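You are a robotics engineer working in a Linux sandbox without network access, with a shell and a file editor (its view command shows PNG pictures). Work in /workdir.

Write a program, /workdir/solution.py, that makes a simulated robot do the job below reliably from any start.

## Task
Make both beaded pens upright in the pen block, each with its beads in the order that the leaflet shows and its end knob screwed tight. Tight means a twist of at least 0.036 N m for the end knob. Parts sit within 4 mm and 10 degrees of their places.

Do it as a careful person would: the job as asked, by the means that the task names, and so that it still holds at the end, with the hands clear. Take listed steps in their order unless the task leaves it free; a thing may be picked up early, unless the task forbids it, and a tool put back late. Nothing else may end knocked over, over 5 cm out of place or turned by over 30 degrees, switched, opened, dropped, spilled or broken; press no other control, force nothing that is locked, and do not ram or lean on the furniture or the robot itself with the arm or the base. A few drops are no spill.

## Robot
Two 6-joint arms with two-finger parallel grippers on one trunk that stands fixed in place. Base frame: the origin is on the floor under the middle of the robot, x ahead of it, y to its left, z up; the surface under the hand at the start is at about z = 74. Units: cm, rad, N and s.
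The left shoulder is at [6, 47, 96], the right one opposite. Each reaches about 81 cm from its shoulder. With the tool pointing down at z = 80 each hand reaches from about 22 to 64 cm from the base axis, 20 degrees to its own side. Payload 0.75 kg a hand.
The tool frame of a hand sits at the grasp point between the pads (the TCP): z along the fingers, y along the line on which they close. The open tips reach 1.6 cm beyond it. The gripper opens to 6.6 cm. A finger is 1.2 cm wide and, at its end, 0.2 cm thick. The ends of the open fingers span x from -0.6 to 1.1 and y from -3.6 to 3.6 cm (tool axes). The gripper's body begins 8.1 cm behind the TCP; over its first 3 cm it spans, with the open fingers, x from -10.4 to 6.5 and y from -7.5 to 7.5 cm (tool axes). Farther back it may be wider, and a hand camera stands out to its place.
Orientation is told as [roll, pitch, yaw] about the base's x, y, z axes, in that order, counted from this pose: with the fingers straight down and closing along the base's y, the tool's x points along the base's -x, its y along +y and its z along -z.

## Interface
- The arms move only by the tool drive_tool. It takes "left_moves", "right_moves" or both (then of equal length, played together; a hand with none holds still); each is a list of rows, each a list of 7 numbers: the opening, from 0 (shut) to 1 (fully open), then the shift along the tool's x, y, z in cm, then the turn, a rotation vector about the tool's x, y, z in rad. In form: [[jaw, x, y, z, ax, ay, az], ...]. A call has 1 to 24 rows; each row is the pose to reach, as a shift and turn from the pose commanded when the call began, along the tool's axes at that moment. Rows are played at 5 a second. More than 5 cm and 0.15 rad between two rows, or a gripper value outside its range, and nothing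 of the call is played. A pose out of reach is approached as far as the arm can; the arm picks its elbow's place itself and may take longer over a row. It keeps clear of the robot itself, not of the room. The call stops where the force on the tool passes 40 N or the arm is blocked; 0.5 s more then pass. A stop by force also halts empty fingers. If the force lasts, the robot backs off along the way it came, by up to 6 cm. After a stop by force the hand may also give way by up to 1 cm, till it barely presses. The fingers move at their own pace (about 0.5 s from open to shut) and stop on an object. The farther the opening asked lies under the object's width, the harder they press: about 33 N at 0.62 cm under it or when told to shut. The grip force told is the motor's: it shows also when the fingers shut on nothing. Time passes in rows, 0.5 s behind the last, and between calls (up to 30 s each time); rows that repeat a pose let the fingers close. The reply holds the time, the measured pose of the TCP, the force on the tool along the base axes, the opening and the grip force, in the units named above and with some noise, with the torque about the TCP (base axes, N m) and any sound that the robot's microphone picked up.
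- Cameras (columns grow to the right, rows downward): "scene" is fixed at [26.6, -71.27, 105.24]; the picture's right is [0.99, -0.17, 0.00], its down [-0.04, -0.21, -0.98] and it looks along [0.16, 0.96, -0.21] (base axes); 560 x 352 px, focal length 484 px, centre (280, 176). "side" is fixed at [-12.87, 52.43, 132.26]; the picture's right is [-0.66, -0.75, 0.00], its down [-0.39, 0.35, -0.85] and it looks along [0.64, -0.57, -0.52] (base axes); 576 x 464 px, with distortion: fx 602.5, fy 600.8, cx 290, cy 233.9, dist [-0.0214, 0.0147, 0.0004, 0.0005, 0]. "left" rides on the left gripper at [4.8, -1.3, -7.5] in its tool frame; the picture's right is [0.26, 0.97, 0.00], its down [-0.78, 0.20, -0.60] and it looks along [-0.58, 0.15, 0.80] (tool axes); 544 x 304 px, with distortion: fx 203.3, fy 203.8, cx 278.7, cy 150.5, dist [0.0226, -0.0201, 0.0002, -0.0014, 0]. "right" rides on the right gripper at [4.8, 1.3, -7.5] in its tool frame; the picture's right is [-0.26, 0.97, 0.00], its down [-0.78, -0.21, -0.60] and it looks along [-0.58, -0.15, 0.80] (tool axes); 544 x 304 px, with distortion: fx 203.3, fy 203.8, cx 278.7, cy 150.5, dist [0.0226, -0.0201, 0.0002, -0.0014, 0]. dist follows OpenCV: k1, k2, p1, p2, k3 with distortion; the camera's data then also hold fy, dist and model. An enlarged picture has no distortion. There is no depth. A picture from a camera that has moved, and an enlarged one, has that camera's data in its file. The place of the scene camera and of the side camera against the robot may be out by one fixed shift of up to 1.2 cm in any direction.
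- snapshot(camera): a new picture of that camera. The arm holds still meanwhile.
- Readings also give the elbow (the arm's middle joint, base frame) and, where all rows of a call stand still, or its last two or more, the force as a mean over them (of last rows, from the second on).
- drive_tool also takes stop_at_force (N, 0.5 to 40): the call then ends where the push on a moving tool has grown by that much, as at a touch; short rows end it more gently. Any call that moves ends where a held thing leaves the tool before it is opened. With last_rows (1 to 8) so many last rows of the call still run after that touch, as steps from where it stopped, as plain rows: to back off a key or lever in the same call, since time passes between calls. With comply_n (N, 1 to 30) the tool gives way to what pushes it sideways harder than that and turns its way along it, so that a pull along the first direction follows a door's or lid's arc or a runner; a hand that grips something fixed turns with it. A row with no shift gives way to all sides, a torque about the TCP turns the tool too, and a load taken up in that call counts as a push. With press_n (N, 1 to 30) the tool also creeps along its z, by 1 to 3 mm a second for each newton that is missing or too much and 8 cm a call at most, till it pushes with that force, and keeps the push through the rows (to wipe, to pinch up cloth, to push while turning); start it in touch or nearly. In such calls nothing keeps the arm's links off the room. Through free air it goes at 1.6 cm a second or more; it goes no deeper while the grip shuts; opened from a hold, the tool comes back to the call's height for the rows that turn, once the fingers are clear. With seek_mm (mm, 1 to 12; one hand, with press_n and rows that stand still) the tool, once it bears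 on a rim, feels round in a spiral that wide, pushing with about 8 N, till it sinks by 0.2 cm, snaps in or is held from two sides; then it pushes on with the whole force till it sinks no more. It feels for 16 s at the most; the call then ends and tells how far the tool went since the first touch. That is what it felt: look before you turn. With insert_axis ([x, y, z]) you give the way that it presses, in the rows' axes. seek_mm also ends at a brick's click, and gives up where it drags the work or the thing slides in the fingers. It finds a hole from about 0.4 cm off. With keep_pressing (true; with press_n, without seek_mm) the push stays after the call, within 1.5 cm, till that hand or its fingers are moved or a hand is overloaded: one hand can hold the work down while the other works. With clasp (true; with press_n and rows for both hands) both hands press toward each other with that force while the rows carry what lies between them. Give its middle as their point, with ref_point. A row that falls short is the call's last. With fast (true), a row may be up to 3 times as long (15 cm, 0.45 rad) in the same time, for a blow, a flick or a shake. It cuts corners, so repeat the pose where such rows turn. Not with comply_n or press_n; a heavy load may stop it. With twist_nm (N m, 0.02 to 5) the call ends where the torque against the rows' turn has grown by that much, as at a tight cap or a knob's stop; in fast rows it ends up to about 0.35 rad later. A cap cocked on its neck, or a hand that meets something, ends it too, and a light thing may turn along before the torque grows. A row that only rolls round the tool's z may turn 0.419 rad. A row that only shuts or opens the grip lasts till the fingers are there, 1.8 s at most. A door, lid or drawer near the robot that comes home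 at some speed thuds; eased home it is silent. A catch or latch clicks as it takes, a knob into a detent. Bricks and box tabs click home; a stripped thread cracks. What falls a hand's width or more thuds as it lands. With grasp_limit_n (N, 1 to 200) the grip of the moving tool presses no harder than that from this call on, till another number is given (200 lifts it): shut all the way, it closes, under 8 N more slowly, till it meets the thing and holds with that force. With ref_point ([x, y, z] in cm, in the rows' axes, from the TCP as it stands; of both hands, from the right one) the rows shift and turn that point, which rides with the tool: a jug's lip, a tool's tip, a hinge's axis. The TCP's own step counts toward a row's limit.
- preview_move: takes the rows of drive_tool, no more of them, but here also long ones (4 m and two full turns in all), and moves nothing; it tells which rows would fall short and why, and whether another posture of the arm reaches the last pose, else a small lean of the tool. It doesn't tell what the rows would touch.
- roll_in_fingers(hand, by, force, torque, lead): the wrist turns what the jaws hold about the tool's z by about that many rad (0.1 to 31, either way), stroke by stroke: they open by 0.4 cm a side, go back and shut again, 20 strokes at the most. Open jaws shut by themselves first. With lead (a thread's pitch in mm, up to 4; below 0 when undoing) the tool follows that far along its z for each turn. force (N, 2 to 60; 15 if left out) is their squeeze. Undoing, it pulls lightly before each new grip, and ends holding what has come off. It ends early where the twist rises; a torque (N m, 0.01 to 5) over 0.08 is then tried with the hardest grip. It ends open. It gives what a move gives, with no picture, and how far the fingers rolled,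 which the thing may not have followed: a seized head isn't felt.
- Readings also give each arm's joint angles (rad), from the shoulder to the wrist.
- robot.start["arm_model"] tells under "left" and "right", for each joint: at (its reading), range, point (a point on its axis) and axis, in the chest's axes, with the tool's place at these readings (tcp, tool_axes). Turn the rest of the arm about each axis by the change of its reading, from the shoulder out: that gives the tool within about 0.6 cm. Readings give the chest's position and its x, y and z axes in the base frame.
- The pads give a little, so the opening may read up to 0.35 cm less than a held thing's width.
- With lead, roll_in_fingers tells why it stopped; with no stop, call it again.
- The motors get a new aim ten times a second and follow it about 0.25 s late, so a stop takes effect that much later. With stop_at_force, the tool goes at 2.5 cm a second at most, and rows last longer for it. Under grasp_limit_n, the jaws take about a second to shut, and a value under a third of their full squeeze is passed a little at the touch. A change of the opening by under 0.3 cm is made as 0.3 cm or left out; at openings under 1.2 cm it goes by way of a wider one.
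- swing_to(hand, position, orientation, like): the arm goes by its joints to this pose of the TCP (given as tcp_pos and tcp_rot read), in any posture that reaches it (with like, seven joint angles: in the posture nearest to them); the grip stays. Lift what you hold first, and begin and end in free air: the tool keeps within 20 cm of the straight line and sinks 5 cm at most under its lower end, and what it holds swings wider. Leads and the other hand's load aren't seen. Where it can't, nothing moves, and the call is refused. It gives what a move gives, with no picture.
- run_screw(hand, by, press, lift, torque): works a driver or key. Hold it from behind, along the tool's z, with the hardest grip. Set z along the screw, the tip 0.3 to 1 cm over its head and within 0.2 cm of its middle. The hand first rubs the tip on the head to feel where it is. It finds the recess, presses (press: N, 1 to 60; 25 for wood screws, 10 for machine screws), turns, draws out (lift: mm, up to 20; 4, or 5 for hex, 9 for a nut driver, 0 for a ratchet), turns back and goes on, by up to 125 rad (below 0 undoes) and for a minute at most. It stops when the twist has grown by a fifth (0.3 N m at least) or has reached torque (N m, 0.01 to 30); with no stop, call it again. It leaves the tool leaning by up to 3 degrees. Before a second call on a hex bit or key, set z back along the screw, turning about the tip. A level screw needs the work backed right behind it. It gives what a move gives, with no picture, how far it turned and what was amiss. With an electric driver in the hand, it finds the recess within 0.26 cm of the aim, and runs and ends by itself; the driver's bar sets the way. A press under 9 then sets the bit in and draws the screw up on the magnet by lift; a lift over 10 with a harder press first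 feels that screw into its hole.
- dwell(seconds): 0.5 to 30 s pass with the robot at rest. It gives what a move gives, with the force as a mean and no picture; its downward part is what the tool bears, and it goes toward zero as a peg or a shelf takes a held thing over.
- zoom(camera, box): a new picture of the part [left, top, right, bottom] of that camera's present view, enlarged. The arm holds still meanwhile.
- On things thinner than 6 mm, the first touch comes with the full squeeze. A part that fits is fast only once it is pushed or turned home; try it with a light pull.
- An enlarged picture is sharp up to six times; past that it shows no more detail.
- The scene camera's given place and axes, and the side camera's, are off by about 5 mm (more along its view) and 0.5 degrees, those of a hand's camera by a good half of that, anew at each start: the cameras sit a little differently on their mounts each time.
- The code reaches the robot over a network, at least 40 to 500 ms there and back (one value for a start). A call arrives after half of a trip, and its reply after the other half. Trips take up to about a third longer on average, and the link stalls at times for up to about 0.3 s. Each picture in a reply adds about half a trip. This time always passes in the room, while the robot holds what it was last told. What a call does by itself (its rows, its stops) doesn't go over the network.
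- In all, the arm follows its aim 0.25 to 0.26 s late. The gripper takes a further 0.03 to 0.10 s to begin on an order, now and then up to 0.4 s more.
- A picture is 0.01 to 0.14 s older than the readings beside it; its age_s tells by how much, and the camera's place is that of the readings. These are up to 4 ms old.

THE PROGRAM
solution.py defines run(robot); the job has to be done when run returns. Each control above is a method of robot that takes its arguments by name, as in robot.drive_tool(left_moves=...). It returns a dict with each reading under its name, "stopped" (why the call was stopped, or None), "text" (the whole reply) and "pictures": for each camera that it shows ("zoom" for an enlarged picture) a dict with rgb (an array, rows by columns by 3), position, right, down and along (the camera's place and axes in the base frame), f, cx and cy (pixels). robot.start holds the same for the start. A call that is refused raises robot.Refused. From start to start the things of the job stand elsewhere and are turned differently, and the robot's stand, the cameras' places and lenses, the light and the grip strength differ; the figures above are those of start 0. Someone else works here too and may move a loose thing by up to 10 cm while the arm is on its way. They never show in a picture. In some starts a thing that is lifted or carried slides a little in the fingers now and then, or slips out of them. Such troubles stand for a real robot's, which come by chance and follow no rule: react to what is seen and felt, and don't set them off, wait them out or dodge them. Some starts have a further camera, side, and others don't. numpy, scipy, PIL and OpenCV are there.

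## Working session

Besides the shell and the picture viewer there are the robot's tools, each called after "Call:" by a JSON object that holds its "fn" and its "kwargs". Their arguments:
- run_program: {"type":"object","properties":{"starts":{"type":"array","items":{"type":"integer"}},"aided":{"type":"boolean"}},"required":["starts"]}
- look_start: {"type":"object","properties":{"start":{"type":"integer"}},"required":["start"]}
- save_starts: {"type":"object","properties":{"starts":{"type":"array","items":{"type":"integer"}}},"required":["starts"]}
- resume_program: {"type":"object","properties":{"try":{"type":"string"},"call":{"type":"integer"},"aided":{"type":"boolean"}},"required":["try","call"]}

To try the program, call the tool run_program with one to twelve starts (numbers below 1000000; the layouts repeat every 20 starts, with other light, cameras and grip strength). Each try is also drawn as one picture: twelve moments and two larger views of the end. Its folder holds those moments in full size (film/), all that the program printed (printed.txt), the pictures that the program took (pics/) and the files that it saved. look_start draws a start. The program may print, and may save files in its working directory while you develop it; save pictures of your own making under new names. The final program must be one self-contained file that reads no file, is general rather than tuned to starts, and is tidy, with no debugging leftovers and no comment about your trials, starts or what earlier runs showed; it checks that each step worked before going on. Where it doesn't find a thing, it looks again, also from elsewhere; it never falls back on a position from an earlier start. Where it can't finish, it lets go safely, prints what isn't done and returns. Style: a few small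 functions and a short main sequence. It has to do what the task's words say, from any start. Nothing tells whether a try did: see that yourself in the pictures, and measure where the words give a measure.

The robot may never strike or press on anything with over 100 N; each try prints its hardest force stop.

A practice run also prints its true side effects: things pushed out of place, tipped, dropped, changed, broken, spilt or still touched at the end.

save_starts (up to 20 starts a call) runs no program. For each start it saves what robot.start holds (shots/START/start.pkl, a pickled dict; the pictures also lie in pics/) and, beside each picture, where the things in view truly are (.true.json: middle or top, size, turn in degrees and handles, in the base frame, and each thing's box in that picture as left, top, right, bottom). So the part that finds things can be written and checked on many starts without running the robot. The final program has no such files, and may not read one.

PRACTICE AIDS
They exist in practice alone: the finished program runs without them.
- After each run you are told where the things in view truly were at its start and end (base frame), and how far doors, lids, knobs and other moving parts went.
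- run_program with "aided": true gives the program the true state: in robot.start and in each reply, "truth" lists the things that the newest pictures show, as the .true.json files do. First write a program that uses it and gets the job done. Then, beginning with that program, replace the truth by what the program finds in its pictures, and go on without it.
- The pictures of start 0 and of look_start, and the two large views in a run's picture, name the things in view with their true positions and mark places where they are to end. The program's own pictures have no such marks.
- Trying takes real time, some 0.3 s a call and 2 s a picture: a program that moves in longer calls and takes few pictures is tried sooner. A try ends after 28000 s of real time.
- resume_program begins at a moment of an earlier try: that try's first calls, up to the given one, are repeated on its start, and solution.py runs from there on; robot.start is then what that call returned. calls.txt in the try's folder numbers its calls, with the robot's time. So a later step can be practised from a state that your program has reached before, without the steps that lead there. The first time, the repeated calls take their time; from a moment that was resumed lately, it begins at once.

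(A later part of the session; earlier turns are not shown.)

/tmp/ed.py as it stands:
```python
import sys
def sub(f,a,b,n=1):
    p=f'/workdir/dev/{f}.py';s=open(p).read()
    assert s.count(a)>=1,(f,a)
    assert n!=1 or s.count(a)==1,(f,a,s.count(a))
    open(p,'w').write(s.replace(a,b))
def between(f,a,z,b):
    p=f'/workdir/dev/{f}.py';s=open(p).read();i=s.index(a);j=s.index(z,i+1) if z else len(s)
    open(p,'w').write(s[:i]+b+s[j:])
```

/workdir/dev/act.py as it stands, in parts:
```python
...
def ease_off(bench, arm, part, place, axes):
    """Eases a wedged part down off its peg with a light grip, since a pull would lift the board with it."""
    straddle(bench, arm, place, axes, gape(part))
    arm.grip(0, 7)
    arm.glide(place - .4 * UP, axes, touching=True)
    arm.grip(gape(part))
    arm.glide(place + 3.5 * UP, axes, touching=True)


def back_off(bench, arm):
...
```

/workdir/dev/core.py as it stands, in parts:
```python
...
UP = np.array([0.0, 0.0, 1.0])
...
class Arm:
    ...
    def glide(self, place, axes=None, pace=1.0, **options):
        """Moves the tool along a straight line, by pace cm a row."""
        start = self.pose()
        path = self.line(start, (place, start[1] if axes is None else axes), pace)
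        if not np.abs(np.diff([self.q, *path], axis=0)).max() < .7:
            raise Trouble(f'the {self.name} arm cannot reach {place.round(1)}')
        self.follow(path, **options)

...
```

```bash
cd /workdir; cut -c1-220 runs/055_start37/log.txt | head -40
```

```text
 329 == 20 t=0 bead_up teal pen 2
 333   #0 blue [ 45.95 -18.04  76.12] moved [ 0.   -0.    0.01] tilt 0 sc [1.02 1.03] body [0.55 0.55]
 338   sunk True None n 3 0.2 -0.2 3.9 -0.6 | end [-0.39 -0.66  0.58] f -1.6
 339   grip r [ 45.97 -17.98  77.43] lean 0.31 w 1.54 F [-7.1 -3.7  1.6]
 346   #2 blue [ 45.83 -18.28  75.58] moved [-0.  0.  0.] tilt 0 sc [0.98 1.02] body [0.51 0.56]
 353   sunk False None n 5 -1.2 0.2 5.0 -1.0 | -0.9 0.2 3.1 1.8 | -0.3 0.5 3.0 3.3 | end [0.23 0.81 2.98] f 6.3
 354   grip r [ 45.92 -18.2   77.2 ] lean 0.31 w 1.52 F [-4.1 -2.  10.5]
 355   picked blue bead [0.51 0.   1.53]
 362   #4 whole [30.81  3.55 82.8 ] moved [-0.08  0.04  0.05] tilt 0 sc [1.33 1.1 ] tip [30.78  3.54 90.95]
 363   #6 held hold [ 0.34 -0.    1.37] was [0.51 0.   1.53] turned 0.0 sc 0.43 w 1.52
 363   #7 hover_over_rod [30.78  3.53 90.85] moved [-0.   -0.01 -0.1 ] tilt 1 sc [0.75 0.77]
 368   sunk True blue bead n 4 -0.2 -0.3 -0.5 -4.2 | end [ 0.02 -0.04 -6.54] f -3.2
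 370   release blue bead [30.82  3.6  86.32] r [30.78  3.51 87.73] lean 0.31 w 1.45 F [0.8 2.6 5.3]
 373   #9 seat [30.92  3.8  85.14] moved [ 0.1   0.2  -0.15] tilt 1 sc [0.56] True bare 0.24 filled [0.93]
 374 == 21 t=705 bead_up pink pen 3
 379   #10 white [30.34 16.12 74.95] moved [ 0. -0. -0.] tilt 0 sc [0.83 0.83] body [0.41 0.39]
 385   sunk True None n 4 0.7 -0.4 2.8 -2.0 | 1.1 -1.4 2.1 -2.2 | end [-0.31  1.   -0.48] f -2.4
 386   grip l [30.3  16.18 76.16] lean 0.30 w 2.0 F [ 1.5 -4.5  1.2]
 387   picked white bead [0.4  0.   1.14]
 394   #12 whole [38.82  4.25 82.72] moved [-0.06  0.13 -0.03] tilt 1 sc [1.81 1.43] tip [38.77  4.32 90.87]
 395   #14 held hold [0.4  0.01 1.14] was [0.4  0.   1.14] turned 0.0 sc 0.46 w 2.0
 395   #15 hover_over_rod [38.79  4.28 90.85] moved [ 0.02 -0.04 -0.02] tilt 0 sc [0.75 0.7 ]
 400   sunk True white bead n 4 -0.9 0.8 0.8 -6.4 | end [ 0.21 -0.35 -7.6 ] f -1.7
 402   release white bead [38.86  4.29 86.99] l [38.85  4.25 88.19] lean 0.30 w 2.0 F [ 1.1 -1.   3.8]
 405   #17 seat [38.81  4.34 86.57] moved [-0.05  0.05  0.1 ] tilt 0 sc [0.54] True bare 0.22 filled [0.76]
 406 SAID until
 407 SAID The pink pen still needs its green bead, its red bead, its knob screwed tight.
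 407 SAID The teal pen still needs its orange bead, its gold bead, its pink bead, its knob screwed tight.
 407 END t=762 cpu 13
```

View /workdir/runs/055_start37/sheet0.jpg

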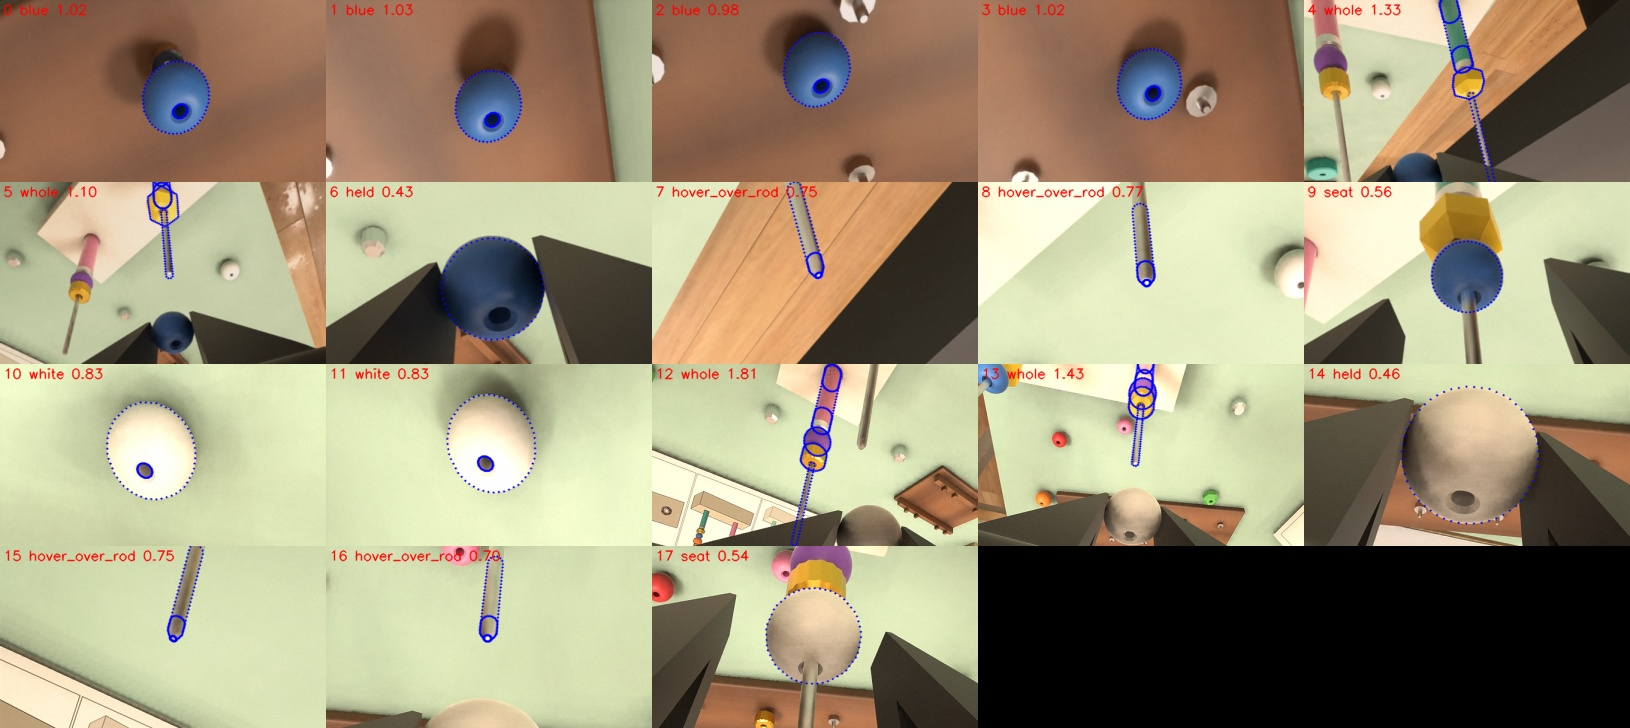

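```bash
cd /workdir; cat > dev/_e.py <<'E'
from ed import *
sub('act','''    arm.glide(place + 3.5 * UP, axes, touching=True)
''','''    arm.glide(place + 3.5 * UP, axes, touching=True)
    part.centre = None
''')
E
dev/py dev/_e.py; mkdir -p bak/dev_055; cp dev/{core,vis,map,plan,act,log}.py bak/dev_055/; cd dev; awk 'length>120{print FILENAME":"FNR": "$0}' core.py vis.py map.py plan.py act.py; which black ruff flake8 pycodestyle
```

```text
core.py:131:         loads = np.stack([np.sin(q[..., 1] + self.crank) + .6 * np.sin(fore) + .15 * tool, np.sin(fore) + .25 * tool, wrist], -1)
core.py:151:         good = (self.leeway(q) > .03) & (np.minimum(q, true)[..., 2] > self.crank + .15) & (np.minimum(q, true)[..., 4] > .12)
core.py:226:         self.sag = np.where(np.abs(moved) > .0015, self.sag + gain * (lag + np.sign(moved) * self.PLAY - self.sag), stuck)
core.py:352:         self.matrix = np.array([[self.f, 0, picture['cx'] - .5], [0, picture.get('fy', self.f), picture['cy'] - .5], [0, 0, 1]])
core.py:395:     points, marks = sift.detectAndCompute(cv2.cvtColor(view.rgb, cv2.COLOR_RGB2GRAY), cv2.erode(bright, np.ones((7, 7))))
core.py:422:         if np.median(norm(unit(point - origins) - seen, axis=1)) < slack and 8 < norm(point - origins, axis=1).min() < 120:
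core.py:439:                 slope[:, arms.index(view.arm) * size + k] = np.r_[spin[2, 1], spin[0, 2], spin[1, 0], place - view.place] / 1e-5
core.py:440:         axes, offset = np.array([v.axes for v in views])[which], points[point] - np.array([v.place for v in views])[which]
core.py:445:         by_point = (axes[:, :, :2] - axes[:, :, 2:] * (local[:, :2] / depth)[:, None]).transpose(0, 2, 1) * (f * weight / depth)[..., None]
core.py:447:         own, mixed, pull = np.zeros((len(points), 3, 3)) + 1e-3 * np.eye(3), np.zeros((len(points), 3, len(prior))), np.zeros((len(points), 3))
core.py:454:                                 flat.T @ (miss * weight).ravel() + prior * np.concatenate([a.errors for a in arms]) - shared.T @ pull.ravel())
vis.py:6: COLOURS = {'purple': (283, 25, .27, 1.1), 'white': (None, None, -.1, .3), 'green': (105, 20, .38, 1.1), 'red': (2, 9, .56, 1.1),
vis.py:7:            'yellow': (48, 10, .55, 1.1), 'blue': (214, 16, .33, 1.1), 'orange': (26, 8, .63, 1.1), 'pink': (-14, 14, .22, .57),
vis.py:18:         tone = np.minimum((.065 - np.abs(1 - rgb[..., ::2].sum(2) / (2.0 * rgb[..., 1] + 2))) / .04, (v - .35) / .1).astype(np.float32)
vis.py:56:             inner, outer = (cv2.remap(layers, np.float32(points + side * step * normals), None, cv2.INTER_LINEAR) for side in (-1, 1))
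vis.py:62:                 score = (contrast / (contrast + .25) + min(blur / .04, 1) * change[..., 3]) / 2 * (np.minimum(inner, outer)[..., :3].max(2) > BLACK)
vis.py:71:     shift (cm) and swing (rad) tell how far off the guess may be: along its own axes or those of a frame, and about its own.
vis.py:100: KNOB = [(lathe([(.632, -.6), (.632, .44), (.413, .7)], 12), None, 1, 0), (lathe([(.632, .44), (.413, .7)], 12), None, 1, 0),
vis.py:110: HALF = dict(purple=.715, red=.715, blue=.715, pink=.715, white=.965, orange=.965, green=.745, yellow=.745, gold=.5, knob=.68)
map.py:13:     return tuple(np.clip(np.rint((points[..., k] - axis[0]) / CELL).astype(int), 0, len(axis) - 1) for k, axis in enumerate((XS, YS)))
map.py:82:         spot, around = (cv2.morphologyEx(np.nan_to_num(tone, nan=9), cv2.MORPH_OPEN, disc(k * radius)) for k in (.5, 1.35))
map.py:99:         return [(1, outside < -.1), (-.5, np.abs(outside - .9) < .5)] + [(-.25, np.hypot(u - at, v) < .5) for at in holes]
map.py:110:     return stencil(image, 0, lambda u, v: [(inside, np.hypot(u, v) < .85 * radius), (outside, np.abs(np.hypot(u, v) - radius - .7) < .3)])
map.py:115:     return sorted(map(tuple, np.argwhere((score >= cv2.dilate(score, disc(1.0))) & (score > least))), key=lambda at: -score[at])
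map.py:121:     backdrop = dict(white=-.4, gold=.2).get(colour, 0) * coloured(views, 'wood', BOARD) + .2 * (mat - 1) * (name == 'knob')
plan.py:36:             cv2.fillConvexPoly(heights, cv2.convexHull(np.stack(cell(corners)[::-1], 1).astype(np.int32)), corners[:, 2].max())
plan.py:64:         barrel = [(lathe([(.56, a), (.56, b)], 16), self.name, weight, 0) for a, b, weight in ((low, -.1, 1), (low, low + 1, .5), (-1.1, -.1, .5))]
plan.py:85:         rod = [(lathe([(.15, -min(self.bare(), length)), (.15, -.2), (.065, 0)], 12), None, 1, 0) for length in (2.5, .45)]
plan.py:102:     fingers = np.stack([low + across * (high - low), side * (opening / 2 + radius), 1.58 - depth, radius - .1 * (depth < 2)], 1)
plan.py:103:     return np.vstack([fingers, lattice([-1.5, 1.5], np.linspace(-6, 6, 7), [-9.6], [2]), lattice([4.8], [-1.3, 1.3], [-8.5], [2]),
plan.py:111:         balls = np.vstack([balls, [(*arm.hold[0] + arm.hold[1] @ c.mean(0), .85 * norm(c - c.mean(0), axis=1).max()) for c in arm.held.pieces()]])
plan.py:115:     return np.hstack([place[:, None] + balls[:, :3] @ axes.transpose(0, 2, 1), forearm]), np.append(balls[:, 3], [4.5] * 5)
plan.py:163:         length = norm(np.diff(arm.pose(path)[0], axis=2), axis=3).sum(2) + 5 * np.abs(path[:, :, -1] - path[:, :, 0]).max(2)
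plan.py:164:         return length * (1 + 15 * (tight ** 2).mean(2)) + 1000 * (tight.max(2) - limit).clip(0) + 1e4 * (tight.max(2) > max(limit, 1))
plan.py:185:     return 12 * (.75 - np.arccos((rays @ others.T).clip(-1, 1))).clip(0) ** 2 + 2 * np.cos(bearing(rays)[:, None] - bearing(others)) ** 2
plan.py:192:     places = point - np.einsum('nij,nj->ni', axes, np.stack([3.7 - .25 * back, np.full(len(back), -3 * arm.side), back], 1))
plan.py:195:     cost = (room.cost(arm, places, axes, max(arm.opening, arm.width), margin=2, loaded=True) + .15 * back + 4 * (np.arccos(rays[:, 2]) - slope) ** 2
plan.py:214: LOOKOUTS = [(30, 16, 104, .0, .0), (30, 22, 98, -.7, .1), (40, 22, 104, -.3, -.15), (45, 20, 93, .3, .55), (42, 14, 104, 1.3, .0),
plan.py:215:             (42, 6, 92, .9, .5), (36, 2, 100, .1, .25), (34, -4, 94, .7, .6), (28, 0, 104, .9, .1), (27, 6, 92, -.2, .3),
plan.py:228:         self.loose = [Thing(name) for name in 'purple green red blue pink orange yellow gold gold white knob knob'.split()]
plan.py:236:         return [thing for thing in (self.block, *self.pens, *self.loose) if thing.centre is not None and thing not in absent]
plan.py:343:         """Finds a pen that lies, and takes it to point away from the robot; if none lies, it is taken to stand in its hole."""
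plan.py:344:         slim = {z: cv2.morphologyEx(coloured(views, pen.name, z), cv2.MORPH_TOPHAT, disc(1.2)) for z in (TABLE + 2.2, TABLE + .8)}
plan.py:354:         levels = [(TABLE + z, free & (self.block.footprint(.3) == 0)) for z in ((1.2, 2.1) if part.name == 'knob' else (.9, 1.9))]
act.py:56:     clear = (room.layers[..., 6] < TABLE + .1) & (cv2.erode(cv2.dilate(bench.mat, disc(.3)), disc(2)) > 0) & (XS[:, None] > bench.front + 3)
act.py:145:     near, far = (fit([view], shape, centre, axes, [shift, .05, .2], [k * swing, k * swing, .25], frame) for shift, k in ((.08, 1), (.3, 8)))
act.py:296:     """For each of the PEN_LEANS, the tool's place and axes on a lying pen, at the best of some rolls about it, and the cost."""
act.py:317:     picks = {arm: pen_grasps(room, arm, pen.centre, bearing(pen.axes[:, 2]), np.arange(-3, 4) * .12) for arm in bench.arms}
act.py:318:     inserts = {arm: by_lean(sum(room.cost(arm, bench.block.stand(pen) + (PEN_GRIP + lift) * UP - upright @ PEN_PAD, upright, 2.4)
act.py:336:     place = above_floor((centre + (.1 + .35 * bool(pen.beads)) * UP - axes @ arm.hold[0])[None], axes[None], TABLE, 2.4)[0]
act.py:383:     """Looks at a pen in the block; gives how many of its beads show in their places, from the barrel up, and its lean."""
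act.py:388:     shown = [max(filled(view, Thing(name, centre + pen.seat(k) * axes[:, 2], axes)) for view in views) > .2 for k, name in enumerate(pen.beads)]
act.py:438:     """Brings a hand to a pose over a pen; gives close pictures of the pen's end from aside and from there, and the pen's pose."""
act.py:447:     return close, *fit(wide, pen.whole(), *bench.pose_of(pen), [.35, .35, .2 if bench.holder else .05], [.04, .04, 0])[:2]
act.py:464:     """Gets the bead in a hand onto a rod, with a light push that it must give way to; gives the rod's end and the tool's axes."""
act.py:533:             return sum(np.sort(room.cost(turner, np.tile(centre + z * UP, (len(down), 1)), down, 2.4))[-3] for z in (9.6, 13))
act.py:540:                 options.append((lifting + np.tile(there, len(HEADINGS)) + turning(work) + .03 * norm(work - stand), holder, turner, work))
act.py:768:         left = ['to be stood in the block'] * (not pen.standing) + [f'its {name} bead' for name in LEAFLET[pen.name][len(pen.beads):]]which: no black in (/usr/local/sbin:/usr/local/bin:/usr/sbin:/usr/bin:/sbin:/bin)
which: no ruff in (/usr/local/sbin:/usr/local/bin:/usr/sbin:/usr/bin:/sbin:/bin)
which: no flake8 in (/usr/local/sbin:/usr/local/bin:/usr/sbin:/usr/bin:/sbin:/bin)
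which: no pycodestyle in (/usr/local/sbin:/usr/local/bin:/usr/sbin:/usr/bin:/sbin:/bin)
```

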